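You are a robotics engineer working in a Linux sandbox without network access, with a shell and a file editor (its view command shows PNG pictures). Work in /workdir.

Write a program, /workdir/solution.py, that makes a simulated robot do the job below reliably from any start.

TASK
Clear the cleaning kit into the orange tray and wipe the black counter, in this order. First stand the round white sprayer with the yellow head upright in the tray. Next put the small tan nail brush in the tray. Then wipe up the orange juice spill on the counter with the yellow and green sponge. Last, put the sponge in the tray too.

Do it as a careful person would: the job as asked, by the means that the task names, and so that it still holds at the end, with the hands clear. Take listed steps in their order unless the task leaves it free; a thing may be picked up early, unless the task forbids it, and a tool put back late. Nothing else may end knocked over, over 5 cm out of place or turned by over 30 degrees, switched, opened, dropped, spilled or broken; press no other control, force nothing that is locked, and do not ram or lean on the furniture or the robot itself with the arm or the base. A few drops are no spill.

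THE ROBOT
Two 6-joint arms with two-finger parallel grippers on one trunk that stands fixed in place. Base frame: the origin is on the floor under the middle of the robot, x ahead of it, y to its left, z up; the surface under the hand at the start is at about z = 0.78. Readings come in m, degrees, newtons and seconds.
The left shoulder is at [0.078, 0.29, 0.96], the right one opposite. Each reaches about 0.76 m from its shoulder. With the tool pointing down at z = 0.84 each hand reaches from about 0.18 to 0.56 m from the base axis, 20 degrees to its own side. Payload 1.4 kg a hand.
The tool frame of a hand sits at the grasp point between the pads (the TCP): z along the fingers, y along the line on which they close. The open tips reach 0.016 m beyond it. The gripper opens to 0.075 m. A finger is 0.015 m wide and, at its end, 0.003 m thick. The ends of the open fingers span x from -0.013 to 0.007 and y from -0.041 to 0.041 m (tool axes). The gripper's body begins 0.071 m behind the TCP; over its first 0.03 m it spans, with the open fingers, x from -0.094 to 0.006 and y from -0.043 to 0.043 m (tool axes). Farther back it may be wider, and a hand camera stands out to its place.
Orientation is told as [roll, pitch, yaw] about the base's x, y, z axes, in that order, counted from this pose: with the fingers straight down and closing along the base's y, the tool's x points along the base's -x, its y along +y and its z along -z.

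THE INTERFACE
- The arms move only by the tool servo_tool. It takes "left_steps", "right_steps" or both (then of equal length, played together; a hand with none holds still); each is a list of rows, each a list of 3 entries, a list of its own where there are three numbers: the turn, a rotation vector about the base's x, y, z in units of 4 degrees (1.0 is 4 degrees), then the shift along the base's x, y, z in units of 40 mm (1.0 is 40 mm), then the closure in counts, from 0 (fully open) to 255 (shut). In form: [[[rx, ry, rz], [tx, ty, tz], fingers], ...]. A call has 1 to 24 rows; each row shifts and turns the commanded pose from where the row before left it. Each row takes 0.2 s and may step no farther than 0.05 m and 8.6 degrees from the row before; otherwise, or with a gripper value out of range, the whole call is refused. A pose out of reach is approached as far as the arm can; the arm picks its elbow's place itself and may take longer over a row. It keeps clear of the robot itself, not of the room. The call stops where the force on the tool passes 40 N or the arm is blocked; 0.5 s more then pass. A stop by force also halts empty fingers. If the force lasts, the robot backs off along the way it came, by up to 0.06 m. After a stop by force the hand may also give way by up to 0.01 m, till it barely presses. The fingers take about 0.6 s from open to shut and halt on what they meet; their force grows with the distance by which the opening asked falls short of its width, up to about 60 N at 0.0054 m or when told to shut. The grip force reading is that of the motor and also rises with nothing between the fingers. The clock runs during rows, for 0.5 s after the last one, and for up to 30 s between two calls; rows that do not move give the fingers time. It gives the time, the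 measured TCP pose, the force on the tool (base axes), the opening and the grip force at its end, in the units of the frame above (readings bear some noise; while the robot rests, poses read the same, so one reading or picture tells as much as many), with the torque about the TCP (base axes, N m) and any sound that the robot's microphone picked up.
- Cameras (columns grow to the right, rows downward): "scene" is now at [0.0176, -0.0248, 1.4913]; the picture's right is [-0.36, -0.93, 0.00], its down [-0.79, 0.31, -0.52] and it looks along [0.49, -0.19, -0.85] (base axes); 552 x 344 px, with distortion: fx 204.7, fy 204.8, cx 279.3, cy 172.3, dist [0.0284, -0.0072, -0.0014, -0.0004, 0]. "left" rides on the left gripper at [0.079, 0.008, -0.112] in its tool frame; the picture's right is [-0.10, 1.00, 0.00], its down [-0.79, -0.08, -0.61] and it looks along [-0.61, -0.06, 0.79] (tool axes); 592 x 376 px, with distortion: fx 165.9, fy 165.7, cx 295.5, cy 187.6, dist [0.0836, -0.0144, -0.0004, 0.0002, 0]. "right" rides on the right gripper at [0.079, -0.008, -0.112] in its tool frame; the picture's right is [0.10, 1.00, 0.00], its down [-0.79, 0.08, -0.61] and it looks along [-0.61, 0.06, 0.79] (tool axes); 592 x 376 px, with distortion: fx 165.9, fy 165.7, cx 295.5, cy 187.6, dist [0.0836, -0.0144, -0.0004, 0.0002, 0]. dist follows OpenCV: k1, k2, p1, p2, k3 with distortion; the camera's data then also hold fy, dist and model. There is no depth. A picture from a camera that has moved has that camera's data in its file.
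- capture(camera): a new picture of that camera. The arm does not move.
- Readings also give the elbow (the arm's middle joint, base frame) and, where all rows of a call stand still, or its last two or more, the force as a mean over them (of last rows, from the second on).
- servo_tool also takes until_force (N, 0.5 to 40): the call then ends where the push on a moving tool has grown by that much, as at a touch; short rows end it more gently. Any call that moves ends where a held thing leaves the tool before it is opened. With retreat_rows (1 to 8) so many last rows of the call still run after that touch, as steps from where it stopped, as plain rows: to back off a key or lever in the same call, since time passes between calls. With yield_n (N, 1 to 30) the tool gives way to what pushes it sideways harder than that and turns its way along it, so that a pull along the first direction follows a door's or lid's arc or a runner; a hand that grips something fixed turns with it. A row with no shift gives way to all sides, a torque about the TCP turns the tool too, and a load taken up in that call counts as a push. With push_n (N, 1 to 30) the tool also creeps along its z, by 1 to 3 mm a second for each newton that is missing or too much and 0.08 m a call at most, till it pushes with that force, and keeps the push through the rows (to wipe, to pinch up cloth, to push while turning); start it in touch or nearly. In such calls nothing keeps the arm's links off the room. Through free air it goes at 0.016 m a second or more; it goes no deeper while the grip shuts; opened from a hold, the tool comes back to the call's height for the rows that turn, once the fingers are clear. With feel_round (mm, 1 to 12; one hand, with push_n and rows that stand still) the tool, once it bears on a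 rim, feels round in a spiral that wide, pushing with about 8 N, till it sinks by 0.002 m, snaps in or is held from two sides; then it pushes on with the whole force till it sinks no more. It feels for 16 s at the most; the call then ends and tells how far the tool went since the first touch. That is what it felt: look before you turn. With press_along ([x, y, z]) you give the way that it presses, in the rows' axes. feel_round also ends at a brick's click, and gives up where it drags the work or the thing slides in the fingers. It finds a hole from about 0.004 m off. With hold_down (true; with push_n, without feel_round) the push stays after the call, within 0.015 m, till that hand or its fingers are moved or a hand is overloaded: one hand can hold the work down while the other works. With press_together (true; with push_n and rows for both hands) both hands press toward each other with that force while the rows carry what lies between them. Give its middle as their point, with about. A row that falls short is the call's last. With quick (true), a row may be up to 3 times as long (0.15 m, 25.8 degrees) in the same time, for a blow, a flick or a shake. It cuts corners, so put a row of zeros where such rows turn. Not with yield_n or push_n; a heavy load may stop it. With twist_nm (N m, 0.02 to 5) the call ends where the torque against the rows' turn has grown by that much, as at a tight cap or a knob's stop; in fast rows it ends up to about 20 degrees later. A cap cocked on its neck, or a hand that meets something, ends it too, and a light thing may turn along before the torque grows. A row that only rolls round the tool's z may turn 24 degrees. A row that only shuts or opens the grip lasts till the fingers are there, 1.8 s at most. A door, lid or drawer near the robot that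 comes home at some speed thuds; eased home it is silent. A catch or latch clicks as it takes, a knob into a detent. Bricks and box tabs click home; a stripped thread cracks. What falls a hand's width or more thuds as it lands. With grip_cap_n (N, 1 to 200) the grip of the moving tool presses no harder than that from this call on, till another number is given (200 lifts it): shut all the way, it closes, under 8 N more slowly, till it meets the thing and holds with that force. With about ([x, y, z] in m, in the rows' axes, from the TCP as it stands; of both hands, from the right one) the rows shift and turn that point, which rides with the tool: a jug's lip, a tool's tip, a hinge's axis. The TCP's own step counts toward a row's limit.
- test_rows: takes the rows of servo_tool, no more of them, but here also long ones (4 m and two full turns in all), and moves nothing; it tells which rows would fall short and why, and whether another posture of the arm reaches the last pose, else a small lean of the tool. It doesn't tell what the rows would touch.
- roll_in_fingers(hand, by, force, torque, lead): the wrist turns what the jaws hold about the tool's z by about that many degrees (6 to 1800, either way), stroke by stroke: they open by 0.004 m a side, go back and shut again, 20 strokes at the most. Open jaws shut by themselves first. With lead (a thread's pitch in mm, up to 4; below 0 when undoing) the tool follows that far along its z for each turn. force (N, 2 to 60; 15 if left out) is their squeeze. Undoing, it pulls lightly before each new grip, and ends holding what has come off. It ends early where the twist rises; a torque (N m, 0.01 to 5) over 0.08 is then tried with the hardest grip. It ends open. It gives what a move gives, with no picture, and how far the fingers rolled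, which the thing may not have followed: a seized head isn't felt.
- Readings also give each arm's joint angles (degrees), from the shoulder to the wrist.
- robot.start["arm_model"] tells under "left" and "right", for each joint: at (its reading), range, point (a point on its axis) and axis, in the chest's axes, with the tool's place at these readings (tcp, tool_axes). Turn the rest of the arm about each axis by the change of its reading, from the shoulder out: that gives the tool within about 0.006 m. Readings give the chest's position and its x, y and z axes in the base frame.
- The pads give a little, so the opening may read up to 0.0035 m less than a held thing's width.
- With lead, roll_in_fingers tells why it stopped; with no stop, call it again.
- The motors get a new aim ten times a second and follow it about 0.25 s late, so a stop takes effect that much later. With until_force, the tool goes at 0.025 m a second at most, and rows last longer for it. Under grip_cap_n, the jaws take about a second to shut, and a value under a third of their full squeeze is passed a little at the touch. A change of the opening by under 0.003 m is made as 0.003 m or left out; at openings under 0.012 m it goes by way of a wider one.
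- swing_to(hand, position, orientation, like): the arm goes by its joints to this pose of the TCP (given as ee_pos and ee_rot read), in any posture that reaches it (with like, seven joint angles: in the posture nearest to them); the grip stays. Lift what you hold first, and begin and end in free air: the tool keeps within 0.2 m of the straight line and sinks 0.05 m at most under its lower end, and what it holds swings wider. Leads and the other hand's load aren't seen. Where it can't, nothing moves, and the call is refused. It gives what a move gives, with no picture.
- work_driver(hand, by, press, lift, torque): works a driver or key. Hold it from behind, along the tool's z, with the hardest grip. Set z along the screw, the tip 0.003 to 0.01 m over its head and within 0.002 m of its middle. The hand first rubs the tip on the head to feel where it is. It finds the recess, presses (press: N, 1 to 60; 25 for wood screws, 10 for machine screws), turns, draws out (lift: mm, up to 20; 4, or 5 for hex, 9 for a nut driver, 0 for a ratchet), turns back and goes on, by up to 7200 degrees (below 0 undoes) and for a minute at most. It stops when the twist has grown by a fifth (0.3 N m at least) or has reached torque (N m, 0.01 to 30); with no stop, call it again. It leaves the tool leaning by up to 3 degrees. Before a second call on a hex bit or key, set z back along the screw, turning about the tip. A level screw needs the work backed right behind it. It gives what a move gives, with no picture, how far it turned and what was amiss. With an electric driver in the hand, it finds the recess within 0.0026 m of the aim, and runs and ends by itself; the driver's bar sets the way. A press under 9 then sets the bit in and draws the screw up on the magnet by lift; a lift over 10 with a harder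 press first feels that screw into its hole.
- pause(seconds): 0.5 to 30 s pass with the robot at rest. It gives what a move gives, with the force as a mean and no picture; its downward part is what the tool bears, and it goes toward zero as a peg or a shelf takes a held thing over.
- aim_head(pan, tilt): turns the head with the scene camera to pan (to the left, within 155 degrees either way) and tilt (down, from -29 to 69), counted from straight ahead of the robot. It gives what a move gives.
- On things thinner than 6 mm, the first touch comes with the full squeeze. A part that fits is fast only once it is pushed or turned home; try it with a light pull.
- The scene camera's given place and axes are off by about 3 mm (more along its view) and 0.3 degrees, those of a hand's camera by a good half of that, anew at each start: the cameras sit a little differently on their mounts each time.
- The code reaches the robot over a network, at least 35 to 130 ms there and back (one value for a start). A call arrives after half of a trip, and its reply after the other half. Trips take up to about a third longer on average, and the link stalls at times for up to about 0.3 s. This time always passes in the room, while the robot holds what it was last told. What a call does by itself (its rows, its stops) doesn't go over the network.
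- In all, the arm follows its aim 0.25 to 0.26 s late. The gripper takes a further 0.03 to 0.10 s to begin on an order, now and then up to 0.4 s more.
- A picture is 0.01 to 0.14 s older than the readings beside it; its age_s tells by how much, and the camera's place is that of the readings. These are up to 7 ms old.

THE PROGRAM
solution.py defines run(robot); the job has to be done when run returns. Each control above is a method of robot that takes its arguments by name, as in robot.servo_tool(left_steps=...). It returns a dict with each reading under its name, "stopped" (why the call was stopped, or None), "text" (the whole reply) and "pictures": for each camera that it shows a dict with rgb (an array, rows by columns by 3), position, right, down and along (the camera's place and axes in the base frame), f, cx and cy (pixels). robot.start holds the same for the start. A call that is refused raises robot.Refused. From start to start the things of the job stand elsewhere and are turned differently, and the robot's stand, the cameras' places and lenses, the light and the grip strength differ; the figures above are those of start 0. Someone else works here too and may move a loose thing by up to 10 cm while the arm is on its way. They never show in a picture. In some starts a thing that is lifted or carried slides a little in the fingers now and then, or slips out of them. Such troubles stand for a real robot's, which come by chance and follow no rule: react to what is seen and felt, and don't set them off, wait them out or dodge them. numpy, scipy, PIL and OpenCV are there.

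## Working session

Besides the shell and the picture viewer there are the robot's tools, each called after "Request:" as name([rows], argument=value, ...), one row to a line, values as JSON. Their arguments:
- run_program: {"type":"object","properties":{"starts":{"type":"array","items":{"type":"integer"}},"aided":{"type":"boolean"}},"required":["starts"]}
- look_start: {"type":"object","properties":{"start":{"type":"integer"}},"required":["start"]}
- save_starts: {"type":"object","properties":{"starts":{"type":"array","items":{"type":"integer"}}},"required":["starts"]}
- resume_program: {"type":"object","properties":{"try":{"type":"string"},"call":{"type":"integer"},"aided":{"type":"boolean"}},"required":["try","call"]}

Start 0 reads:
time_s: 0.0
left_ee_pos: [0.3007, 0.1424, 0.9948]
left_ee_rot: [-0.5, 0.0, -0.2]
left_wrist_force: [-0.2, 0.1, -0.2]
left_wrist_torque: [-0.01, -0.02, -0.02]
left_opening: 0.075
left_grip_force: 0.1
left_joint angles: [28.7, 11.5, 0.0, 88.5, 79.7, 89.5, 28.6]
left_elbow: [0.1239, 0.2649, 1.219]
right_ee_pos: [0.3109, -0.1182, 0.9946]
right_ee_rot: [0.3, 0.1, 0.1]
right_wrist_force: [-0.6, 0.1, 0.2]
right_wrist_torque: [-0.01, 0.0, 0.02]
right_opening: 0.075
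right_grip_force: 0.1
right_joint angles: [31.5, 16.5, 0.0, 82.3, 81.1, 89.7, 31.4]
right_elbow: [0.141, -0.25, 1.2129]
chest position: [-0.0001, 0.0001, 0.9602]
chest axes: [[1.0, -0.0002, 0.0], [0.0002, 1.0, 0.0], [0.0, 0.0, 1.0]]
head pan, tilt: [-21.3, 58.6]
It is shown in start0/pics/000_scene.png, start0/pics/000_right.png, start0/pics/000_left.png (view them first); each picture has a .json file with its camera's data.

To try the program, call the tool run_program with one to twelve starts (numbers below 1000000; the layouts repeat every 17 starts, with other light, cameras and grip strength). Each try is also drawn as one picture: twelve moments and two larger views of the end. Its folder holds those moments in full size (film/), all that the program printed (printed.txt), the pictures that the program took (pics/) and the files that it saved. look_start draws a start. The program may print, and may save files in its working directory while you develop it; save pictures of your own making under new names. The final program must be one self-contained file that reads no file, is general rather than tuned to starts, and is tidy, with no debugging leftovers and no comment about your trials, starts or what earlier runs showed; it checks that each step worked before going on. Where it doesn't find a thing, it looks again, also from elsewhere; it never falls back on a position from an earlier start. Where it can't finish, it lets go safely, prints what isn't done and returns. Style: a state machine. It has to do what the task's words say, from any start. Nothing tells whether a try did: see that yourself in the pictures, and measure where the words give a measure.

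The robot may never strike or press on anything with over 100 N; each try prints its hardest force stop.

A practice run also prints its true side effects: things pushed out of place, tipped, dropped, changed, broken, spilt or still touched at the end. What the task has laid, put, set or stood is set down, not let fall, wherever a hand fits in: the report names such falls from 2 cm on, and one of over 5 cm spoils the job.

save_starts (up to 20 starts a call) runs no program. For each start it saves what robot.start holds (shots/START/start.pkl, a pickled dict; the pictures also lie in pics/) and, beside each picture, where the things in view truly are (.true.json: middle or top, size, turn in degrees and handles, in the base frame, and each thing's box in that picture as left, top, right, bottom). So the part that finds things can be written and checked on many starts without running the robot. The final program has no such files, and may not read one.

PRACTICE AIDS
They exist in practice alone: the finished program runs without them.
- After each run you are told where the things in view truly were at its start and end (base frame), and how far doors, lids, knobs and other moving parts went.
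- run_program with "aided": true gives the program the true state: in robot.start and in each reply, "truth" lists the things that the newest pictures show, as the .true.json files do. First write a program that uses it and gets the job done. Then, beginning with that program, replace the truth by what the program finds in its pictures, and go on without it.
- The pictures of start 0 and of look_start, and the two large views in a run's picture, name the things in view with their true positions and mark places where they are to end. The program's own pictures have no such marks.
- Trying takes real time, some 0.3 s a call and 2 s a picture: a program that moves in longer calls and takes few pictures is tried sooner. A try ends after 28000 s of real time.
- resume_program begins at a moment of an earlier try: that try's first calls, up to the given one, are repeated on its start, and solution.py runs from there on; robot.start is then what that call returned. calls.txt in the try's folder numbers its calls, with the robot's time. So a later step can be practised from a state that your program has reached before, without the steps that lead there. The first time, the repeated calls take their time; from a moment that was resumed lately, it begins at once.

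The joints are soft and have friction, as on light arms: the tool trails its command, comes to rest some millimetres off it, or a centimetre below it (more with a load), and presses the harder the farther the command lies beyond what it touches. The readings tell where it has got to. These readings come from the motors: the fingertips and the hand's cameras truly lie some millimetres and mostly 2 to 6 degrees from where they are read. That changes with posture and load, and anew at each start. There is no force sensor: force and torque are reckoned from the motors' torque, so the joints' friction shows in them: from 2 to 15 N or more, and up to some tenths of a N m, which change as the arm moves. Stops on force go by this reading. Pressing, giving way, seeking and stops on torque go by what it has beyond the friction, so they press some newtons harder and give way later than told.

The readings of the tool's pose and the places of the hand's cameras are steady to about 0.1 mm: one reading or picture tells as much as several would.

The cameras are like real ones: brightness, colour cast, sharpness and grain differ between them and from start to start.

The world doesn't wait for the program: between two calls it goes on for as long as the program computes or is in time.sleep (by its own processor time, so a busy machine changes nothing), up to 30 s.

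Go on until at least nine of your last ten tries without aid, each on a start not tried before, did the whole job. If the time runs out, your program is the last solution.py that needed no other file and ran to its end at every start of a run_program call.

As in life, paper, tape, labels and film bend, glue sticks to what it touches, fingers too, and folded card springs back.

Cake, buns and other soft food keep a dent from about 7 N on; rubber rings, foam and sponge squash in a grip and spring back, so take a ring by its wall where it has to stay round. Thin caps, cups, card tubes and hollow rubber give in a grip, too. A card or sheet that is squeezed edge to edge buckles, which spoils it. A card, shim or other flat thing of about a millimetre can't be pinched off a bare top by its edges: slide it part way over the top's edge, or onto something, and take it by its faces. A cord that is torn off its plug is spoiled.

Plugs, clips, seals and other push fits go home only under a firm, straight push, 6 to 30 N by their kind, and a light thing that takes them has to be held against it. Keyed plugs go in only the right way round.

```bash
cd /workdir && ls -laR . | head -50 && cat start0/pics/*.json && nproc && free -g && python3 -c "import sys, numpy, scipy, cv2, PIL; print(sys.version, numpy.__version__, scipy.__version__, cv2.__version__, PIL.__version__)"
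```

```text
.:
total 16
drwxr-xr-x  4 agent agent 4096 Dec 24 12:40 .
drwxr-xr-x 22 root  root  4096 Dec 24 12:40 ..
drwxr-xr-x  2 agent agent 4096 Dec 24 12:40 pics
drwxr-xr-x  3 agent agent 4096 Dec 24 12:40 start0

./pics:
total 8
drwxr-xr-x 2 agent agent 4096 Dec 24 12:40 .
drwxr-xr-x 4 agent agent 4096 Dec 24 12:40 ..

./start0:
total 12
drwxr-xr-x 3 agent agent 4096 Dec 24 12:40 .
drwxr-xr-x 4 agent agent 4096 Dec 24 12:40 ..
drwxr-xr-x 2 agent agent 4096 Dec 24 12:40 pics

./start0/pics:
total 904
drwxr-xr-x 2 agent agent   4096 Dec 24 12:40 .
drwxr-xr-x 3 agent agent   4096 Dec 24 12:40 ..
-rw-r--r-- 1 agent agent    277 Jan  1  1970 000_left.json
-rw-r--r-- 1 agent agent 279421 Jan  1  1970 000_left.png
-rw-r--r-- 1 agent agent    276 Jan  1  1970 000_right.json
-rw-r--r-- 1 agent agent 330459 Jan  1  1970 000_right.png
-rw-r--r-- 1 agent agent    280 Jan  1  1970 000_scene.json
-rw-r--r-- 1 agent agent 290143 Jan  1  1970 000_scene.png
{"position": [0.2213, 0.1512, 1.1071], "right": [0.1007, 0.9948, -0.0108], "down": [0.787, -0.073, 0.6126], "along": [0.6087, -0.0703, -0.7903], "f": 165.9, "cx": 295.5, "cy": 187.6, "fy": 165.7, "dist": [0.0836, -0.0144, -0.0004, 0.0002, 0], "model": "radial", "age_s": 0.032}{"position": [0.2322, -0.1269, 1.1073], "right": [-0.0993, 0.9951, 0.003], "down": [0.7881, 0.0767, 0.6108], "along": [0.6075, 0.063, -0.7918], "f": 165.9, "cx": 295.5, "cy": 187.6, "fy": 165.7, "dist": [0.0836, -0.0144, -0.0004, 0.0002, 0], "model": "radial", "age_s": 0.035}{"position": [0.0176, -0.0248, 1.4913], "right": [-0.3634, -0.9316, 0.0], "down": [-0.7949, 0.3101, -0.5215], "along": [0.4859, -0.1895, -0.8532], "f": 204.7, "cx": 279.3, "cy": 172.3, "fy": 204.8, "dist": [0.0284, -0.0072, -0.0014, -0.0004, 0], "model": "radial", "age_s": 0.026}2
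               total        used        free      shared  buff/cache   available
Mem:               3           0           3           0           0           3
Swap:              0           0           0
3.13.15 (main, Aug  5 2026, 12:25:43) [GCC 15.3.0] 2.3.5 1.16.1 4.12.0 12.3.0
```

View /workdir/start0/pics/000_scene.png

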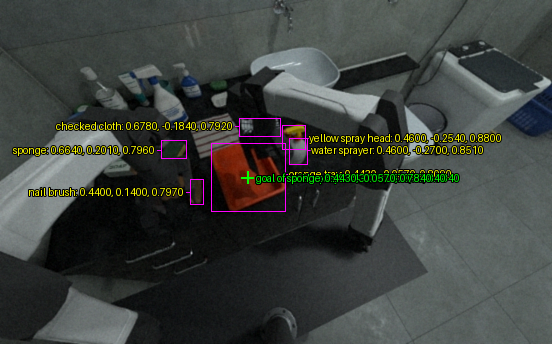

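View /workdir/start0/pics/000_right.png

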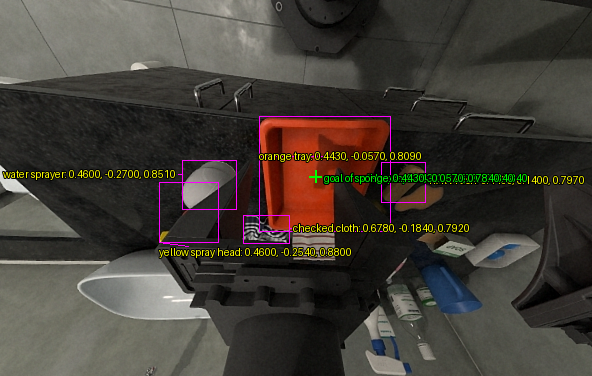

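View /workdir/start0/pics/000_left.png

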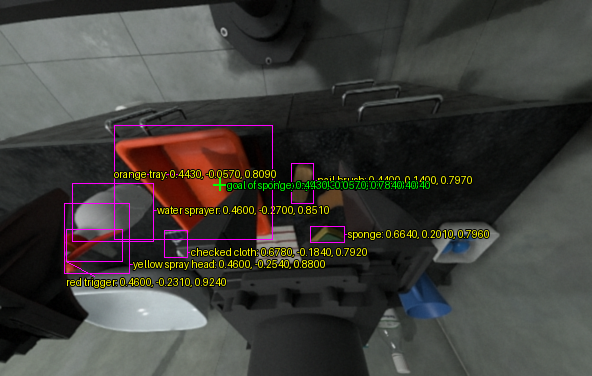

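Request:
save_starts(starts=[0,1,2,3,4,5,6,7,8,9,10,11,12,13,14,15,16])

```text
shots/0: start.pkl, pics/000_scene.true.json, pics/000_right.true.json, pics/000_left.true.json
shots/1: start.pkl, pics/000_scene.true.json, pics/000_right.true.json, pics/000_left.true.json
shots/2: start.pkl, pics/000_scene.true.json, pics/000_right.true.json, pics/000_left.true.json
shots/3: start.pkl, pics/000_scene.true.json, pics/000_right.true.json, pics/000_left.true.json
shots/4: start.pkl, pics/000_scene.true.json, pics/000_right.true.json, pics/000_left.true.json
shots/5: start.pkl, pics/000_scene.true.json, pics/000_right.true.json, pics/000_left.true.json
shots/6: start.pkl, pics/000_scene.true.json, pics/000_right.true.json, pics/000_left.true.json
shots/7: start.pkl, pics/000_scene.true.json, pics/000_right.true.json, pics/000_left.true.json
shots/8: start.pkl, pics/000_scene.true.json, pics/000_right.true.json, pics/000_left.true.json
shots/9: start.pkl, pics/000_scene.true.json, pics/000_right.true.json, pics/000_left.true.json
shots/10: start.pkl, pics/000_scene.true.json, pics/000_right.true.json, pics/000_left.true.json
shots/11: start.pkl, pics/000_scene.true.json, pics/000_right.true.json, pics/000_left.true.json
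shots/12: start.pkl, pics/000_scene.true.json, pics/000_right.true.json, pics/000_left.true.json
shots/13: start.pkl, pics/000_scene.true.json, pics/000_right.true.json, pics/000_left.true.json
shots/14: start.pkl, pics/000_scene.true.json, pics/000_right.true.json, pics/000_left.true.json
shots/15: start.pkl, pics/000_scene.true.json, pics/000_right.true.json, pics/000_left.true.json
shots/16: start.pkl, pics/000_scene.true.json, pics/000_right.true.json, pics/000_left.true.json
```

```bash
cd /workdir && ls -R shots/0 && cat shots/0/pics/000_scene.true.json && echo && cat shots/0/pics/000_left.true.json && python3 -c "
import pickle
d=pickle.load(open('shots/0/start.pkl','rb'))
for k,v in d.items():
    if k=='pictures':
        for c,p in v.items(): print(c,{a:(b if a!='rgb' else b.shape) for a,b in p.items()})
    else: print(k,repr(v))
"
```

```text
shots/0:
pics
start.pkl

shots/0/pics:
000_left.json
000_left.png
000_left.true.json
000_right.json
000_right.png
000_right.true.json
000_scene.json
000_scene.png
000_scene.true.json
{"time_s": 0.0, "things": [{"name": "water sprayer", "centre": [0.46, -0.27, 0.851], "size": [0.088, 0.086, 0.143], "yaw": -90.0, "tilt": 0, "foot_top_z": [0.78, 0.923], "box": [289, 138, 307, 164]}, {"name": "tray", "top": [0.443, -0.057, 0.784], "size": [0.224, 0.161], "yaw": 4.0}, {"name": "nail brush", "centre": [0.44, 0.14, 0.797], "size": [0.095, 0.036, 0.034], "yaw": -15.0, "tilt": 0, "foot_top_z": [0.78, 0.814], "box": [190, 179, 203, 204]}, {"name": "sponge", "centre": [0.664, 0.201, 0.796], "corners": [[0.718, 0.201, 0.797], [0.643, 0.251, 0.809], [0.61, 0.201, 0.783], [0.685, 0.151, 0.783]], "top_z": 0.812, "box": [161, 140, 186, 158]}, {"name": "red trigger", "centre": [0.46, -0.231, 0.924], "handles": [[0.46, -0.227, 0.912]],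 "moves": "turns", "axis": [-1.0, 0.0, 0.0], "pivot": [0.46, -0.239, 0.953], "now": -0.0, "shut_open": [0.0, 20.0]}, {"name": "yellow spray head", "centre": [0.46, -0.254, 0.88], "size": [0.083, 0.032, 0.181], "yaw": -90.0, "tilt": 0, "foot_top_z": [0.789, 0.97], "box": [282, 125, 305, 149]}, {"name": "orange tray", "centre": [0.443, -0.057, 0.809], "size": [0.276, 0.213, 0.058], "yaw": 4.0, "tilt": 0, "foot_top_z": [0.78, 0.838], "box": [211, 143, 285, 211]}, {"name": "checked cloth", "centre": [0.678, -0.184, 0.792], "corners": [[0.74, -0.256, 0.79], [0.738, -0.108, 0.796], [0.601, -0.095, 0.781], [0.606, -0.281, 0.781]], "top_z": 0.821, "own_corners": [[0.725, -0.123, 0.781], [0.601, -0.095, 0.781], [0.606, -0.281, 0.781], [0.718, -0.243, 0.781]], "lies_open": 0.52, "box": [239, 118, 280, 136]}]}
{"time_s": 0.0, "things": [{"name": "water sprayer", "centre": [0.46, -0.27, 0.851], "size": [0.088, 0.086, 0.143], "yaw": -90.0, "tilt": 0, "foot_top_z": [0.78, 0.923], "box": [72, 183, 153, 241]}, {"name": "tray", "top": [0.443, -0.057, 0.784], "size": [0.224, 0.161], "yaw": 4.0}, {"name": "nail brush", "centre": [0.44, 0.14, 0.797], "size": [0.095, 0.036, 0.034], "yaw": -15.0, "tilt": 0, "foot_top_z": [0.78, 0.814], "box": [291, 163, 313, 203]}, {"name": "sponge", "centre": [0.664, 0.201, 0.796], "corners": [[0.718, 0.201, 0.797], [0.643, 0.251, 0.809], [0.61, 0.201, 0.783], [0.685, 0.151, 0.783]], "top_z": 0.812, "box": [310, 226, 344, 242]}, {"name": "red trigger", "centre": [0.46, -0.231, 0.924], "handles": [[0.46, -0.227, 0.912]], "moves": "turns", "axis": [-1.0, 0.0, 0.0], "pivot": [0.46, -0.239, 0.953], "now": -0.0, "shut_open": [0.0, 20.0], "box": [66, 229, 122, 261]}, {"name": "yellow spray head", "centre": [0.46, -0.254, 0.88], "size": [0.083, 0.032, 0.181], "yaw":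 -90.0, "tilt": 0, "foot_top_z": [0.789, 0.97], "box": [64, 203, 129, 273]}, {"name": "orange tray", "centre": [0.443, -0.057, 0.809], "size": [0.276, 0.213, 0.058], "yaw": 4.0, "tilt": 0, "foot_top_z": [0.78, 0.838], "box": [114, 125, 272, 239]}, {"name": "checked cloth", "centre": [0.678, -0.184, 0.792], "corners": [[0.74, -0.256, 0.79], [0.738, -0.108, 0.796], [0.601, -0.095, 0.781], [0.606, -0.281, 0.781]], "top_z": 0.821, "own_corners": [[0.725, -0.123, 0.781], [0.601, -0.095, 0.781], [0.606, -0.281, 0.781], [0.718, -0.243, 0.781]], "lies_open": 0.52, "box": [164, 230, 187, 257]}]}stopped None
text 'time_s: 0.0\nleft_ee_pos: [0.3007, 0.1424, 0.9948]\nleft_ee_rot: [-0.5, 0.0, -0.2]\nleft_wrist_force: [-0.2, 0.1, -0.2]\nleft_wrist_torque: [-0.01, -0.02, -0.02]\nleft_opening: 0.075\nleft_grip_force: 0.1\nleft_joint angles: [28.7, 11.5, 0.0, 88.5, 79.7, 89.5, 28.6]\nleft_elbow: [0.1239, 0.2649, 1.219]\nright_ee_pos: [0.3109, -0.1182, 0.9946]\nright_ee_rot: [0.3, 0.1, 0.1]\nright_wrist_force: [-0.6, 0.1, 0.2]\nright_wrist_torque: [-0.01, 0.0, 0.02]\nright_opening: 0.075\nright_grip_force: 0.1\nright_joint angles: [31.5, 16.5, 0.0, 82.3, 81.1, 89.7, 31.4]\nright_elbow: [0.141, -0.25, 1.2129]\nchest position: [-0.0001, 0.0001, 0.9602]\nchest axes: [[1.0, -0.0002, 0.0], [0.0002, 1.0, 0.0], [0.0, 0.0, 1.0]]\nhead pan, tilt: [-21.3, 58.6]'
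time_s 0.0
left_ee_pos [0.3007, 0.1424, 0.9948]
left_ee_rot [-0.5, 0.0, -0.2]
left_wrist_force [-0.2, 0.1, -0.2]
left_wrist_torque [-0.01, -0.02, -0.02]
left_opening 0.075
left_grip_force 0.1
left_joint angles [28.7, 11.5, 0.0, 88.5, 79.7, 89.5, 28.6]
left_elbow [0.1239, 0.2649, 1.219]
right_ee_pos [0.3109, -0.1182, 0.9946]
right_ee_rot [0.3, 0.1, 0.1]
right_wrist_force [-0.6, 0.1, 0.2]
right_wrist_torque [-0.01, 0.0, 0.02]
right_opening 0.075
right_grip_force 0.1
right_joint angles [31.5, 16.5, 0.0, 82.3, 81.1, 89.7, 31.4]
right_elbow [0.141, -0.25, 1.2129]
chest position [-0.0001, 0.0001, 0.9602]
chest axes [[1.0, -0.0002, 0.0], [0.0002, 1.0, 0.0], [0.0, 0.0, 1.0]]
head pan, tilt [-21.3, 58.6]
scene {'position': array([ 0.0176, -0.0248,  1.4913]), 'right': array([-0.3634, -0.9316,  0.    ]), 'down': array([-0.7949,  0.3101, -0.5215]), 'along': array([ 0.4859, -0.1895, -0.8532]), 'f': 204.7, 'cx': 279.3, 'cy': 172.3, 'fy': 204.8, 'dist': array([ 0.0284, -0.0072, -0.0014, -0.0004,  0.    ]), 'model': 'radial', 'age_s': 0.026, 'rgb': (344, 552, 3)}
right {'position': array([ 0.2322, -0.1269,  1.1073]), 'right': array([-0.0993,  0.9951,  0.003 ]), 'down': array([0.7881, 0.0767, 0.6108]), 'along': array([ 0.6075,  0.063 , -0.7918]), 'f': 165.9, 'cx': 295.5, 'cy': 187.6, 'fy': 165.7, 'dist': array([ 0.0836, -0.0144, -0.0004,  0.0002,  0.    ]), 'model': 'radial', 'age_s': 0.035, 'rgb': (376, 592, 3)}
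left {'position': array([0.2213, 0.1512, 1.1071]), 'right': array([ 0.1007,  0.9948, -0.0108]), 'down': array([ 0.787 , -0.073 ,  0.6126]), 'along': array([ 0.6087, -0.0703, -0.7903]), 'f': 165.9, 'cx': 295.5, 'cy': 187.6, 'fy': 165.7, 'dist': array([ 0.0836, -0.0144, -0.0004,  0.0002,  0.    ]), 'model': 'radial', 'age_s': 0.032, 'rgb': (376, 592, 3)}
arm_model {'left': {'at': [28.71, 11.52, 0.0, 88.54, 79.72, 89.52, 28.56], 'range': [[-148.0, 173.0], [-88.0, 118.0], [0.0, 0.0], [2.0, 175.0], [-88.0, 88.0], [2.0, 178.0], [-118.0, 118.0]], 'point': [[0.06, 0.3, -0.0409], [0.0775, 0.2904, 0.0], [0.0775, 0.2904, 0.0], [0.1238, 0.265, 0.2587], [0.3445, 0.1441, 0.275], [0.3795, 0.125, 0.2011], [0.3448, 0.1437, 0.1657]], 'axis': [[0.0, 0.0, -1.0], [0.4804, 0.8771, 0.0], [0.0, 0.0, 0.0], [0.4804, 0.8771, 0.0], [0.4804, 0.8771, 0.0], [0.8771, -0.4804, 0.0039], [0.0006, 0.0092, 1.0]], 'slides': [False, False, False, False, False, False, False], 'tcp': [0.3007, 0.1426, 0.0347], 'tool_axes': [[-1.0, 0.0026, 0.0006], [0.0026, 1.0, -0.0092], [-0.0006, -0.0092, -1.0]]}, 'right': {'at': [31.51, 16.52, 0.0, 82.35, 81.09, 89.72, 31.37], 'range': [[-148.0, 173.0], [-88.0, 118.0], [0.0, 0.0], [2.0, 175.0], [-88.0, 88.0], [2.0, 178.0], [-118.0, 118.0]], 'point': [[0.06, -0.3, -0.0409], [0.077, -0.2895, 0.0], [0.077, -0.2895, 0.0], [0.141, -0.2503, 0.2531], [0.3553, -0.1189, 0.2746], [0.389, -0.0983, 0.2006], [0.3553, -0.1188, 0.1653]], 'axis': [[0.0, 0.0, 1.0], [-0.5227, 0.8525, 0.0], [0.0, 0.0, 0.0], [-0.5227, 0.8525, 0.0], [-0.5227, 0.8525, 0.0], [-0.8525, -0.5227, -0.0006], [-0.0021, 0.0046, -1.0]], 'slides': [False, False, False, False, False, False, False], 'tcp': [0.311, -0.1183, 0.0344], 'tool_axes': [[-1.0, -0.0024, 0.0021], [-0.0024, 1.0, 0.0046], [-0.0021, 0.0046, -1.0]]}}
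```

```bash
cd /workdir && mkdir -p viz && python3 -c "
import pickle, json, numpy as np, cv2
for s in range(17):
    th={}
    for c in ['scene','left','right']:
        for t in json.load(open(f'shots/{s}/pics/000_{c}.true.json'))['things']:
            th.setdefault(t['name'],t)
    d=pickle.load(open(f'shots/{s}/start.pkl','rb'))
    print('---',s,d['left_ee_pos'],d['right_ee_pos'],d['head pan, tilt'],d['chest position'])
    for n,t in th.items():
        if n=='sponge': print('  ',n,t['centre'],t['corners'],t['top_z'])
        elif n=='checked cloth': print('  ',n,t['centre'],t['corners'])
        elif n in('red trigger',): pass
        else: print('  ',n,t.get('centre',t.get('top')),t.get('size'),t.get('yaw'),t.get('foot_top_z'))
ims=[]
for s in range(17):
    d=pickle.load(open(f'shots/{s}/start.pkl','rb'))
    im=d['pictures']['scene']['rgb'][:,:,::-1].copy()
    cv2.putText(im,str(s),(5,20),0,0.7,(0,255,255),2)
    ims.append(im)
ims.append(ims[0]*0)
for k in range(2):
    cv2.imwrite(f'viz/scene{k}.png',np.vstack([np.hstack(ims[k*9+r*3:k*9+r*3+3]) for r in range(3)]))
"
```

```text
--- 0 [0.3007, 0.1424, 0.9948] [0.3109, -0.1182, 0.9946] [-21.3, 58.6] [-0.0001, 0.0001, 0.9602]
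   water sprayer [0.46, -0.27, 0.851] [0.088, 0.086, 0.143] -90.0 [0.78, 0.923]
   tray [0.443, -0.057, 0.784] [0.224, 0.161] 4.0 None
   nail brush [0.44, 0.14, 0.797] [0.095, 0.036, 0.034] -15.0 [0.78, 0.814]
   sponge [0.664, 0.201, 0.796] [[0.718, 0.201, 0.797], [0.643, 0.251, 0.809], [0.61, 0.201, 0.783], [0.685, 0.151, 0.783]] 0.812
   yellow spray head [0.46, -0.254, 0.88] [0.083, 0.032, 0.181] -90.0 [0.789, 0.97]
   orange tray [0.443, -0.057, 0.809] [0.276, 0.213, 0.058] 4.0 [0.78, 0.838]
   checked cloth [0.678, -0.184, 0.792] [[0.74, -0.256, 0.79], [0.738, -0.108, 0.796], [0.601, -0.095, 0.781], [0.606, -0.281, 0.781]]
--- 1 [0.3142, 0.2376, 0.9942] [0.2937, -0.4142, 0.9909] [3.4, 53.6] [-0.0002, 0.0, 0.9599]
   water sprayer [0.46, -0.22, 0.851] [0.088, 0.086, 0.143] -90.0 [0.78, 0.923]
   tray [0.439, 0.004, 0.784] [0.224, 0.161] 80.0 None
   nail brush [0.355, 0.317, 0.797] [0.095, 0.036, 0.034] 108.0 [0.78, 0.814]
   sponge [0.619, 0.256, 0.796] [[0.67, 0.273, 0.783], [0.583, 0.296, 0.783], [0.568, 0.238, 0.783], [0.655, 0.215, 0.797]] 0.812
   yellow spray head [0.46, -0.204, 0.88] [0.083, 0.032, 0.181] -90.0 [0.789, 0.97]
   orange tray [0.439, 0.004, 0.809] [0.276, 0.213, 0.058] 80.0 [0.78, 0.838]
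--- 2 [0.2975, 0.1453, 1.0283] [0.2799, -0.4362, 0.9924] [3.3, 58.0] [0.0002, 0.0, 0.96]
   water sprayer [0.46, -0.27, 0.851] [0.088, 0.086, 0.143] -90.0 [0.78, 0.923]
   tray [0.47, -0.03, 0.784] [0.224, 0.161] -90.0 None
   nail brush [0.385, 0.258, 0.797] [0.095, 0.036, 0.034] 98.0 [0.78, 0.814]
   sponge [0.623, 0.195, 0.796] [[0.668, 0.225, 0.783], [0.612, 0.248, 0.797], [0.578, 0.165, 0.809], [0.634, 0.142, 0.797]] 0.812
   yellow spray head [0.46, -0.254, 0.88] [0.083, 0.032, 0.181] -90.0 [0.789, 0.97]
   orange tray [0.47, -0.03, 0.809] [0.276, 0.213, 0.058] -90.0 [0.78, 0.838]
--- 3 [0.2783, 0.1832, 1.0192] [0.2671, -0.0606, 0.9938] [0.2, 58.7] [0.0001, -0.0001, 0.96]
   water sprayer [0.36, -0.22, 0.851] [0.088, 0.086, 0.143] -90.0 [0.78, 0.923]
   tray [0.33, 0.014, 0.784] [0.224, 0.161] 90.0 None
   nail brush [0.297, 0.327, 0.797] [0.095, 0.036, 0.034] -120.0 [0.78, 0.814]
   sponge [0.564, 0.228, 0.796] [[0.611, 0.255, 0.783], [0.557, 0.281, 0.783], [0.518, 0.201, 0.797], [0.571, 0.175, 0.783]] 0.812
   yellow spray head [0.36, -0.204, 0.88] [0.083, 0.032, 0.181] -90.0 [0.789, 0.97]
   orange tray [0.33, 0.014, 0.809] [0.276, 0.213, 0.058] 90.0 [0.78, 0.838]
   checked cloth [0.578, -0.134, 0.792] [[0.64, -0.206, 0.79], [0.638, -0.058, 0.796], [0.501, -0.045, 0.781], [0.506, -0.231, 0.781]]
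   red-striped cloth [0.615, 0.065, 0.781] None None None
   empty soap carton [0.556, 0.434, 0.797] [0.124, 0.062, 0.034] -104.0 [0.78, 0.814]
--- 4 [0.3036, 0.251, 0.994] [0.2939, -0.4109, 0.9911] [10.5, 50.0] [0.0, 0.0001, 0.96]
   water sprayer [0.46, -0.22, 0.851] [0.088, 0.086, 0.143] -90.0 [0.78, 0.923]
   tray [0.449, 0.029, 0.784] [0.224, 0.161] 89.0 None
   nail brush [0.366, 0.311, 0.797] [0.095, 0.036, 0.034] 7.0 [0.78, 0.814]
   sponge [0.678, 0.272, 0.796] [[0.729, 0.289, 0.797], [0.643, 0.313, 0.809], [0.627, 0.255, 0.783], [0.713, 0.231, 0.783]] 0.812
   yellow spray head [0.46, -0.204, 0.88] [0.083, 0.032, 0.181] -90.0 [0.789, 0.97]
   orange tray [0.449, 0.029, 0.809] [0.276, 0.213, 0.058] 89.0 [0.78, 0.838]
--- 5 [0.3089, 0.1232, 0.9946] [0.2662, -0.4549, 0.9928] [2.0, 53.4] [-0.0001, -0.0001, 0.9602]
   water sprayer [0.41, -0.32, 0.851] [0.088, 0.086, 0.143] -90.0 [0.78, 0.923]
   tray [0.414, -0.068, 0.784] [0.224, 0.161] -98.0 None
   nail brush [0.328, 0.16, 0.797] [0.095, 0.036, 0.034] -142.0 [0.78, 0.814]
   sponge [0.618, 0.197, 0.796] [[0.671, 0.187, 0.783], [0.607, 0.25, 0.797], [0.565, 0.207, 0.783], [0.629, 0.144, 0.783]] 0.812
   yellow spray head [0.41, -0.304, 0.88] [0.083, 0.032, 0.181] -90.0 [0.789, 0.97]
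   orange tray [0.414, -0.068, 0.809] [0.276, 0.213, 0.058] -98.0 [0.78, 0.838]
   empty soap carton [0.606, 0.334, 0.797] [0.124, 0.062, 0.034] -104.0 [0.78, 0.814]
   red-striped cloth [0.665, -0.035, 0.781] None None None
--- 6 [0.3393, 0.277, 0.9944] [0.2992, -0.4027, 0.9904] [15.3, 57.9] [0.0001, 0.0001, 0.9601]
   water sprayer [0.41, -0.22, 0.851] [0.088, 0.086, 0.143] -90.0 [0.78, 0.923]
   tray [0.384, 0.058, 0.784] [0.224, 0.161] -83.0 None
   nail brush [0.321, 0.291, 0.797] [0.095, 0.036, 0.034] 177.0 [0.78, 0.814]
   sponge [0.574, 0.251, 0.796] [[0.615, 0.216, 0.783], [0.591, 0.302, 0.783], [0.533, 0.286, 0.783], [0.557, 0.2, 0.797]] 0.812
   yellow spray head [0.41, -0.204, 0.88] [0.083, 0.032, 0.181] -90.0 [0.789, 0.97]
   orange tray [0.384, 0.058, 0.809] [0.276, 0.213, 0.058] -83.0 [0.78, 0.838]
   empty soap carton [0.606, 0.434, 0.797] [0.124, 0.062, 0.034] -104.0 [0.78, 0.814]
   top counter drawer [0.504, 0.415, 0.63] None None None
   red-striped cloth [0.665, 0.065, 0.781] None None None
   laundry capsule [0.591, 0.583, 0.794] [0.048, 0.036, 0.02] 4.0 [0.784, 0.804]
--- 7 [0.2818, 0.1788, 0.9948] [0.2602, -0.0835, 0.9947] [2.4, 55.8] [0.0, 0.0, 0.9601]
   water sprayer [0.36, -0.27, 0.851] [0.088, 0.086, 0.143] -90.0 [0.78, 0.923]
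   tray [0.37, -0.03, 0.784] [0.224, 0.161] -90.0 None
   nail brush [0.277, 0.25, 0.797] [0.095, 0.036, 0.034] 168.0 [0.78, 0.814]
   sponge [0.548, 0.256, 0.796] [[0.598, 0.275, 0.783], [0.511, 0.295, 0.783], [0.498, 0.236, 0.797], [0.585, 0.217, 0.809]] 0.812
   yellow spray head [0.36, -0.254, 0.88] [0.083, 0.032, 0.181] -90.0 [0.789, 0.97]
   orange tray [0.37, -0.03, 0.809] [0.276, 0.213, 0.058] -90.0 [0.78, 0.838]
   checked cloth [0.578, -0.184, 0.792] [[0.64, -0.256, 0.79], [0.638, -0.108, 0.796], [0.501, -0.095, 0.781], [0.506, -0.281, 0.781]]
   empty soap carton [0.556, 0.384, 0.797] [0.124, 0.062, 0.034] -104.0 [0.78, 0.814]
   red-striped cloth [0.615, 0.015, 0.781] None None None
--- 8 [0.3224, 0.2309, 1.0306] [0.2868, -0.4245, 0.9914] [0.2, 59.3] [-0.0001, 0.0001, 0.9599]
   water sprayer [0.36, -0.27, 0.851] [0.088, 0.086, 0.143] -90.0 [0.78, 0.923]
   tray [0.359, 0.0, 0.784] [0.224, 0.161] -84.0 None
   nail brush [0.296, 0.286, 0.797] [0.095, 0.036, 0.034] -122.0 [0.78, 0.814]
   sponge [0.595, 0.177, 0.796] [[0.649, 0.172, 0.783], [0.62, 0.224, 0.783], [0.541, 0.182, 0.797], [0.57, 0.129, 0.783]] 0.812
   yellow spray head [0.36, -0.254, 0.88] [0.083, 0.032, 0.181] -90.0 [0.789, 0.97]
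   orange tray [0.359, 0.0, 0.809] [0.276, 0.213, 0.058] -84.0 [0.78, 0.838]
   empty soap carton [0.556, 0.384, 0.797] [0.124, 0.062, 0.034] -104.0 [0.78, 0.814]
   bathroom cleaner trigger [0.743, 0.204, 1.005] None None None
   checked cloth [0.578, -0.184, 0.792] [[0.64, -0.256, 0.79], [0.638, -0.108, 0.796], [0.501, -0.095, 0.781], [0.506, -0.281, 0.781]]
   laundry capsule [0.541, 0.533, 0.794] [0.048, 0.036, 0.02] 4.0 [0.784, 0.804]
   top counter drawer [0.454, 0.365, 0.63] None None None
   red-striped cloth [0.615, 0.015, 0.781] None None None
--- 9 [0.318, 0.2327, 1.031] [0.3025, -0.3938, 0.9913] [-7.6, 64.6] [-0.0, 0.0001, 0.9601]
   water sprayer [0.36, -0.22, 0.851] [0.088, 0.086, 0.143] -90.0 [0.78, 0.923]
   tray [0.367, 0.055, 0.784] [0.224, 0.161] -89.0 None
   nail brush [0.291, 0.315, 0.797] [0.095, 0.036, 0.034] 119.0 [0.78, 0.814]
   sponge [0.566, 0.27, 0.796] [[0.612, 0.298, 0.783], [0.523, 0.302, 0.783], [0.52, 0.242, 0.783], [0.609, 0.238, 0.797]] 0.812
   yellow spray head [0.36, -0.204, 0.88] [0.083, 0.032, 0.181] -90.0 [0.789, 0.97]
   orange tray [0.367, 0.055, 0.809] [0.276, 0.213, 0.058] -89.0 [0.78, 0.838]
   empty soap carton [0.556, 0.434, 0.797] [0.124, 0.062, 0.034] -104.0 [0.78, 0.814]
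   red-striped cloth [0.615, 0.065, 0.781] None None None
   bathroom cleaner trigger [0.743, 0.254, 1.005] None None None
   checked cloth [0.578, -0.134, 0.792] [[0.64, -0.206, 0.79], [0.638, -0.058, 0.796], [0.501, -0.045, 0.781], [0.506, -0.231, 0.781]]
--- 10 [0.2998, 0.1462, 0.9944] [0.2755, -0.4435, 0.9907] [-13.3, 47.0] [-0.0, -0.0, 0.96]
   water sprayer [0.46, -0.27, 0.851] [0.088, 0.086, 0.143] -90.0 [0.78, 0.923]
   tray [0.47, -0.03, 0.784] [0.224, 0.161] -90.0 None
   nail brush [0.365, 0.174, 0.797] [0.095, 0.036, 0.034] 106.0 [0.78, 0.814]
   sponge [0.707, 0.194, 0.796] [[0.758, 0.175, 0.783], [0.744, 0.233, 0.797], [0.656, 0.213, 0.809], [0.67, 0.154, 0.797]] 0.812
   yellow spray head [0.46, -0.254, 0.88] [0.083, 0.032, 0.181] -90.0 [0.789, 0.97]
   orange tray [0.47, -0.03, 0.809] [0.276, 0.213, 0.058] -90.0 [0.78, 0.838]
--- 11 [0.2793, 0.1783, 1.0339] [0.2807, -0.4353, 0.9921] [-20.6, 60.0] [0.0, -0.0, 0.9602]
   water sprayer [0.41, -0.27, 0.851] [0.088, 0.086, 0.143] -90.0 [0.78, 0.923]
   tray [0.42, -0.03, 0.784] [0.224, 0.161] -90.0 None
   nail brush [0.329, 0.246, 0.797] [0.095, 0.036, 0.034] -170.0 [0.78, 0.814]
   sponge [0.564, 0.175, 0.796] [[0.61, 0.147, 0.797], [0.607, 0.207, 0.783], [0.518, 0.202, 0.783], [0.521, 0.142, 0.783]] 0.812
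   yellow spray head [0.41, -0.254, 0.88] [0.083, 0.032, 0.181] -90.0 [0.789, 0.97]
   orange tray [0.42, -0.03, 0.809] [0.276, 0.213, 0.058] -90.0 [0.78, 0.838]
--- 12 [0.2849, 0.1753, 0.9941] [0.2589, -0.0898, 1.0218] [-4.5, 58.4] [-0.0, -0.0003, 0.9602]
   water sprayer [0.41, -0.27, 0.851] [0.088, 0.086, 0.143] -90.0 [0.78, 0.923]
   tray [0.42, -0.03, 0.784] [0.224, 0.161] -90.0 None
   nail brush [0.314, 0.182, 0.797] [0.095, 0.036, 0.034] 68.0 [0.78, 0.814]
   sponge [0.585, 0.18, 0.796] [[0.629, 0.149, 0.809], [0.631, 0.209, 0.797], [0.541, 0.211, 0.783], [0.54, 0.151, 0.797]] 0.812
   yellow spray head [0.41, -0.254, 0.88] [0.083, 0.032, 0.181] -90.0 [0.789, 0.97]
   orange tray [0.42, -0.03, 0.809] [0.276, 0.213, 0.058] -90.0 [0.78, 0.838]
   checked cloth [0.628, -0.184, 0.792] [[0.69, -0.256, 0.79], [0.688, -0.108, 0.796], [0.551, -0.095, 0.781], [0.556, -0.281, 0.781]]
   empty soap carton [0.606, 0.384, 0.797] [0.124, 0.062, 0.034] -104.0 [0.78, 0.814]
--- 13 [0.3362, 0.2704, 0.9942] [0.2905, -0.4186, 0.9906] [-4.2, 53.0] [0.0, 0.0001, 0.96]
   water sprayer [0.46, -0.22, 0.851] [0.088, 0.086, 0.143] -90.0 [0.78, 0.923]
   tray [0.47, 0.02, 0.784] [0.224, 0.161] -90.0 None
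   nail brush [0.379, 0.229, 0.797] [0.095, 0.036, 0.034] 27.0 [0.78, 0.814]
   sponge [0.619, 0.278, 0.796] [[0.666, 0.251, 0.797], [0.662, 0.311, 0.783], [0.572, 0.305, 0.783], [0.576, 0.245, 0.783]] 0.812
   yellow spray head [0.46, -0.204, 0.88] [0.083, 0.032, 0.181] -90.0 [0.789, 0.97]
   orange tray [0.47, 0.02, 0.809] [0.276, 0.213, 0.058] -90.0 [0.78, 0.838]
   empty soap carton [0.656, 0.434, 0.797] [0.124, 0.062, 0.034] -104.0 [0.78, 0.814]
   top counter drawer [0.554, 0.415, 0.63] None None None
--- 14 [0.2981, 0.151, 0.9941] [0.2586, -0.0855, 1.0252] [6.0, 61.6] [0.0001, 0.0, 0.96]
   water sprayer [0.36, -0.27, 0.851] [0.088, 0.086, 0.143] -90.0 [0.78, 0.923]
   tray [0.349, -0.038, 0.784] [0.224, 0.161] -95.0 None
   nail brush [0.265, 0.282, 0.797] [0.095, 0.036, 0.034] -112.0 [0.78, 0.814]
   sponge [0.553, 0.2, 0.796] [[0.607, 0.204, 0.783], [0.57, 0.251, 0.797], [0.499, 0.196, 0.809], [0.536, 0.149, 0.797]] 0.812
   yellow spray head [0.36, -0.254, 0.88] [0.083, 0.032, 0.181] -90.0 [0.789, 0.97]
   orange tray [0.349, -0.038, 0.809] [0.276, 0.213, 0.058] -95.0 [0.78, 0.838]
   checked cloth [0.578, -0.184, 0.792] [[0.64, -0.256, 0.79], [0.638, -0.108, 0.796], [0.501, -0.095, 0.781], [0.506, -0.281, 0.781]]
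   red-striped cloth [0.615, 0.015, 0.781] None None None
   empty soap carton [0.556, 0.384, 0.797] [0.124, 0.062, 0.034] -104.0 [0.78, 0.814]
   bathroom cleaner trigger [0.743, 0.204, 1.005] None None None
--- 15 [0.3287, 0.2197, 0.9944] [0.2811, -0.4362, 0.9919] [-14.4, 63.2] [0.0001, 0.0001, 0.96]
   water sprayer [0.41, -0.27, 0.851] [0.088, 0.086, 0.143] -90.0 [0.78, 0.923]
   tray [0.42, -0.03, 0.784] [0.224, 0.161] -90.0 None
   nail brush [0.323, 0.173, 0.797] [0.095, 0.036, 0.034] -165.0 [0.78, 0.814]
   sponge [0.597, 0.253, 0.796] [[0.648, 0.237, 0.783], [0.632, 0.294, 0.783], [0.546, 0.269, 0.797], [0.562, 0.212, 0.783]] 0.812
   yellow spray head [0.41, -0.254, 0.88] [0.083, 0.032, 0.181] -90.0 [0.789, 0.97]
   orange tray [0.42, -0.03, 0.809] [0.276, 0.213, 0.058] -90.0 [0.78, 0.838]
   empty soap carton [0.606, 0.384, 0.797] [0.124, 0.062, 0.034] -104.0 [0.78, 0.814]
   top counter drawer [0.504, 0.365, 0.63] None None None
--- 16 [0.2986, 0.1515, 0.9944] [0.2787, -0.4368, 0.9925] [-7.5, 66.5] [-0.0, -0.0001, 0.9599]
   water sprayer [0.46, -0.27, 0.851] [0.088, 0.086, 0.143] -90.0 [0.78, 0.923]
   tray [0.47, -0.03, 0.784] [0.224, 0.161] -90.0 None
   nail brush [0.37, 0.178, 0.797] [0.095, 0.036, 0.034] 138.0 [0.78, 0.814]
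   sponge [0.642, 0.262, 0.796] [[0.692, 0.241, 0.809], [0.68, 0.3, 0.783], [0.592, 0.282, 0.783], [0.604, 0.224, 0.797]] 0.812
   yellow spray head [0.46, -0.254, 0.88] [0.083, 0.032, 0.181] -90.0 [0.789, 0.97]
   orange tray [0.47, -0.03, 0.809] [0.276, 0.213, 0.058] -90.0 [0.78, 0.838]
```

View /workdir/viz/scene0.png

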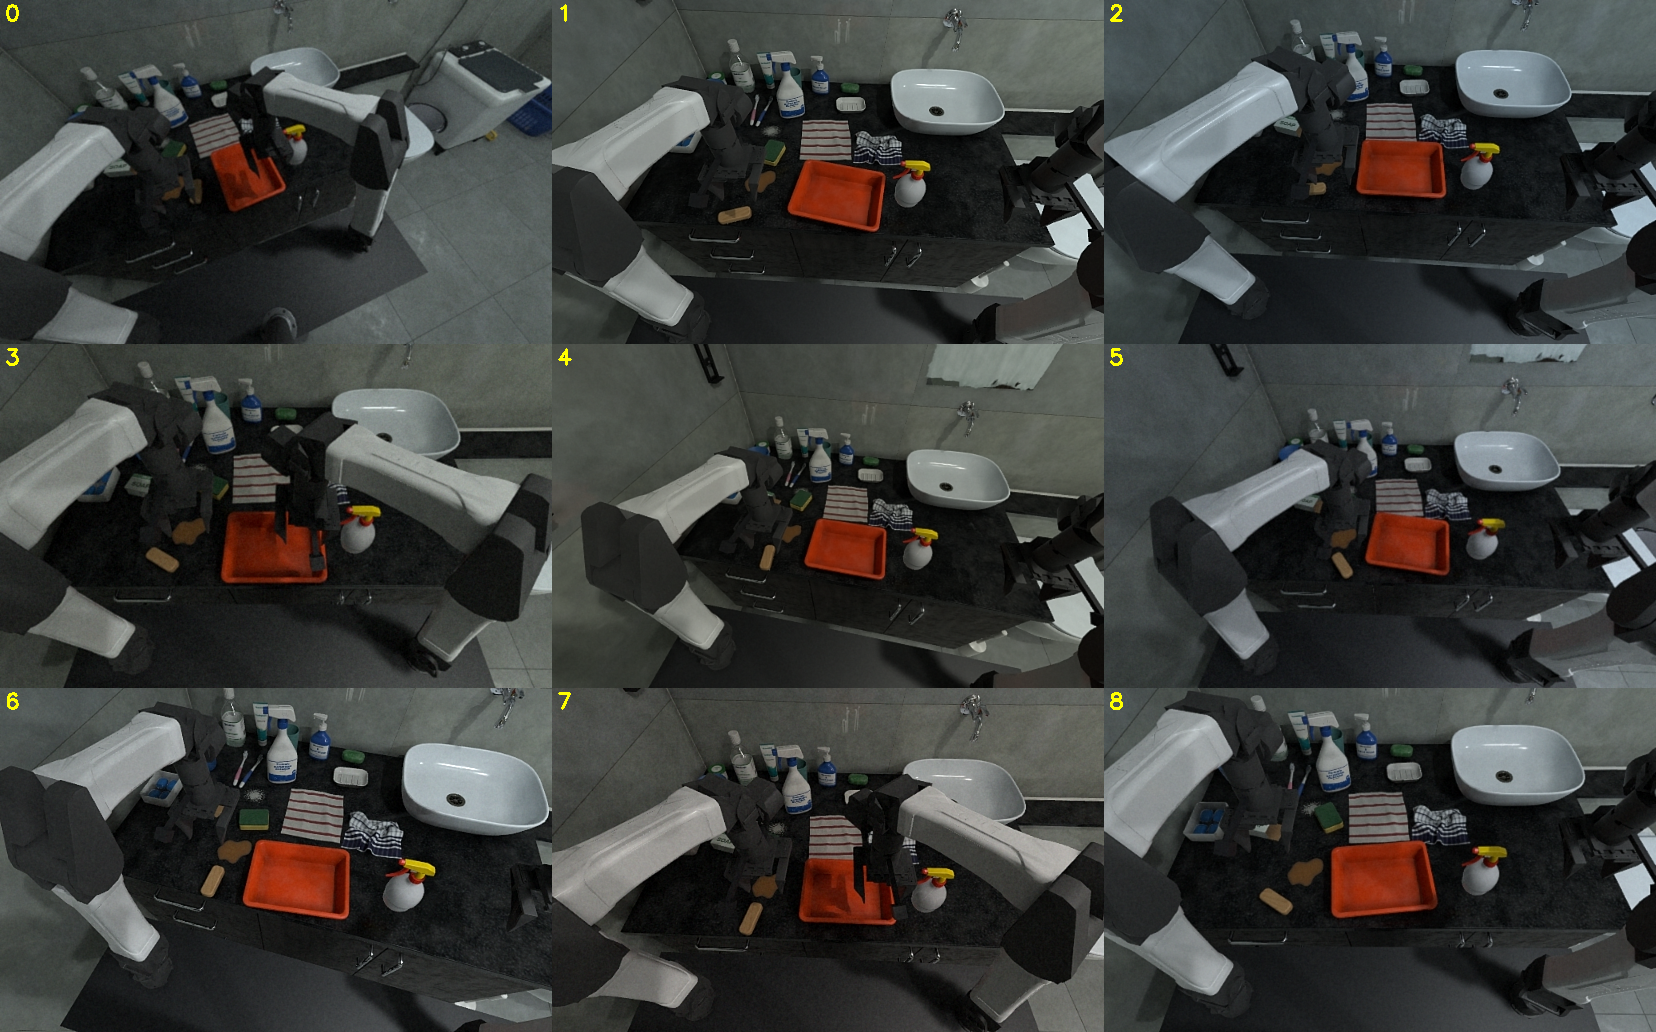

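View /workdir/viz/scene1.png

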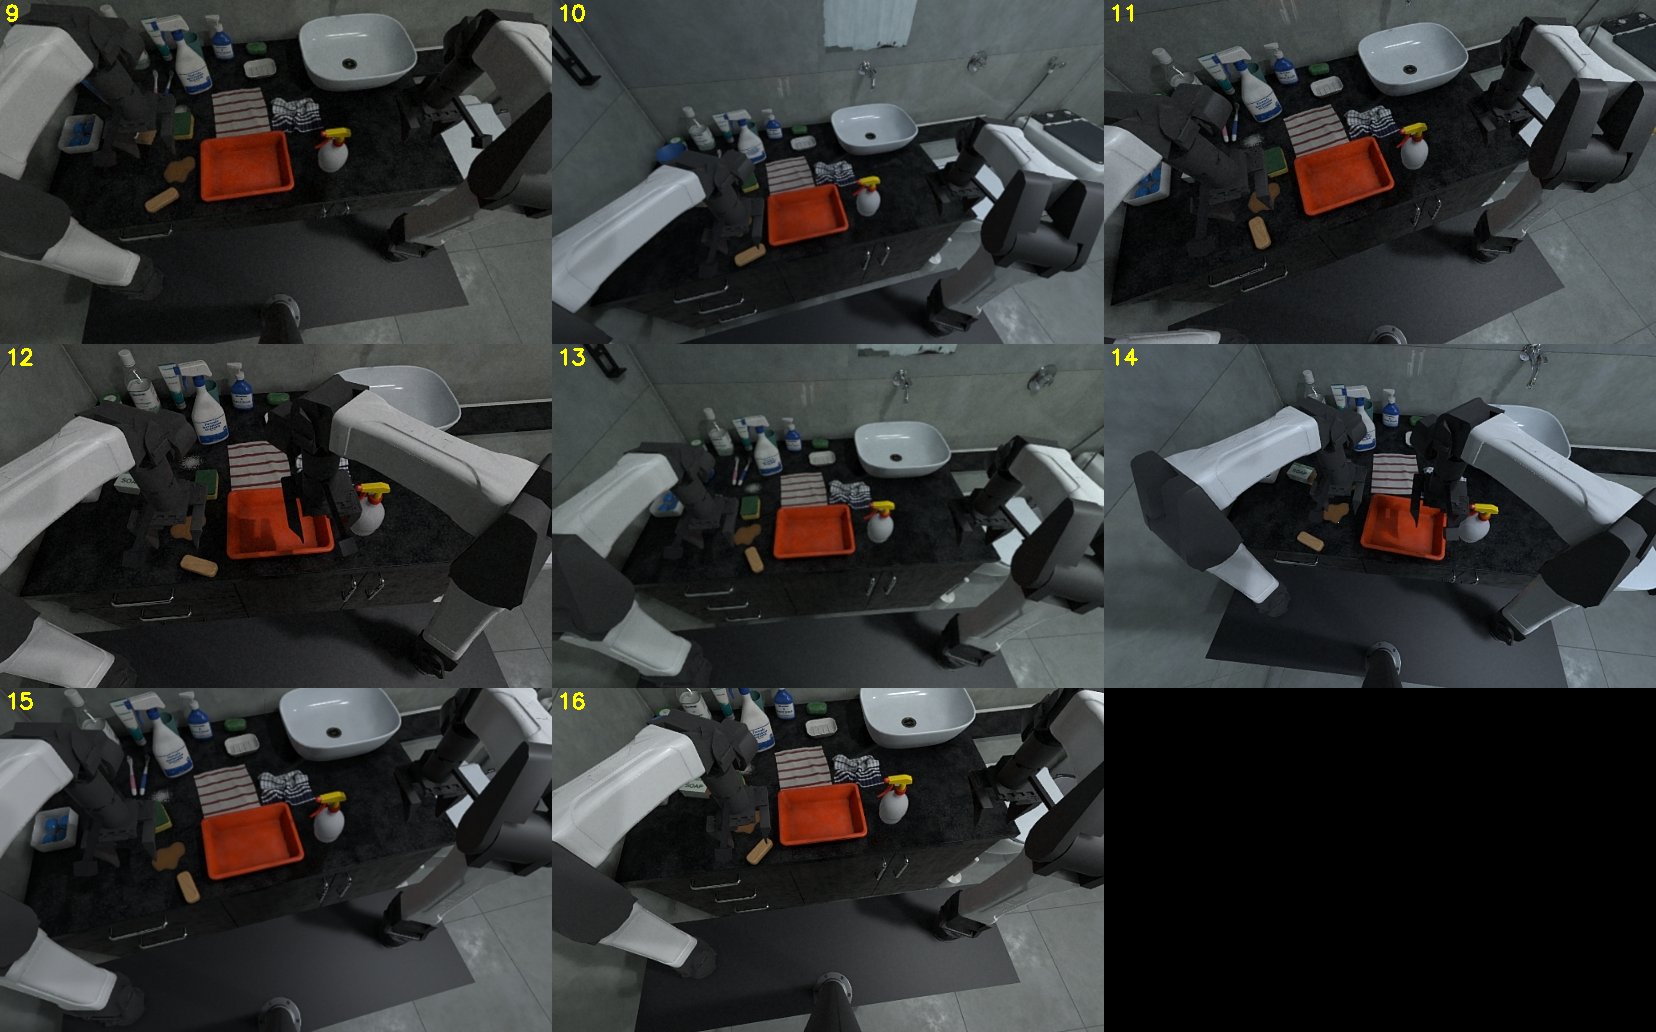

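```bash
cd /workdir && python3 -c "
import pickle, json, numpy as np, cv2
d=pickle.load(open('shots/8/start.pkl','rb'))
im=d['pictures']['scene']['rgb'][:,:,::-1].copy()
im=(255*(im/255.)**0.7).astype(np.uint8)
cv2.imwrite('viz/a.png',cv2.resize(im[60:260,100:430],None,fx=5,fy=5,interpolation=cv2.INTER_CUBIC))
ims=[]
for s in [6,8,9,12]:
    d=pickle.load(open(f'shots/{s}/start.pkl','rb'))
    ims.append(np.hstack([d['pictures'][c]['rgb'][:,:,::-1] for c in ['left','right']]))
cv2.imwrite('viz/b.png',np.vstack(ims))
"
```

```text
(no output)
```

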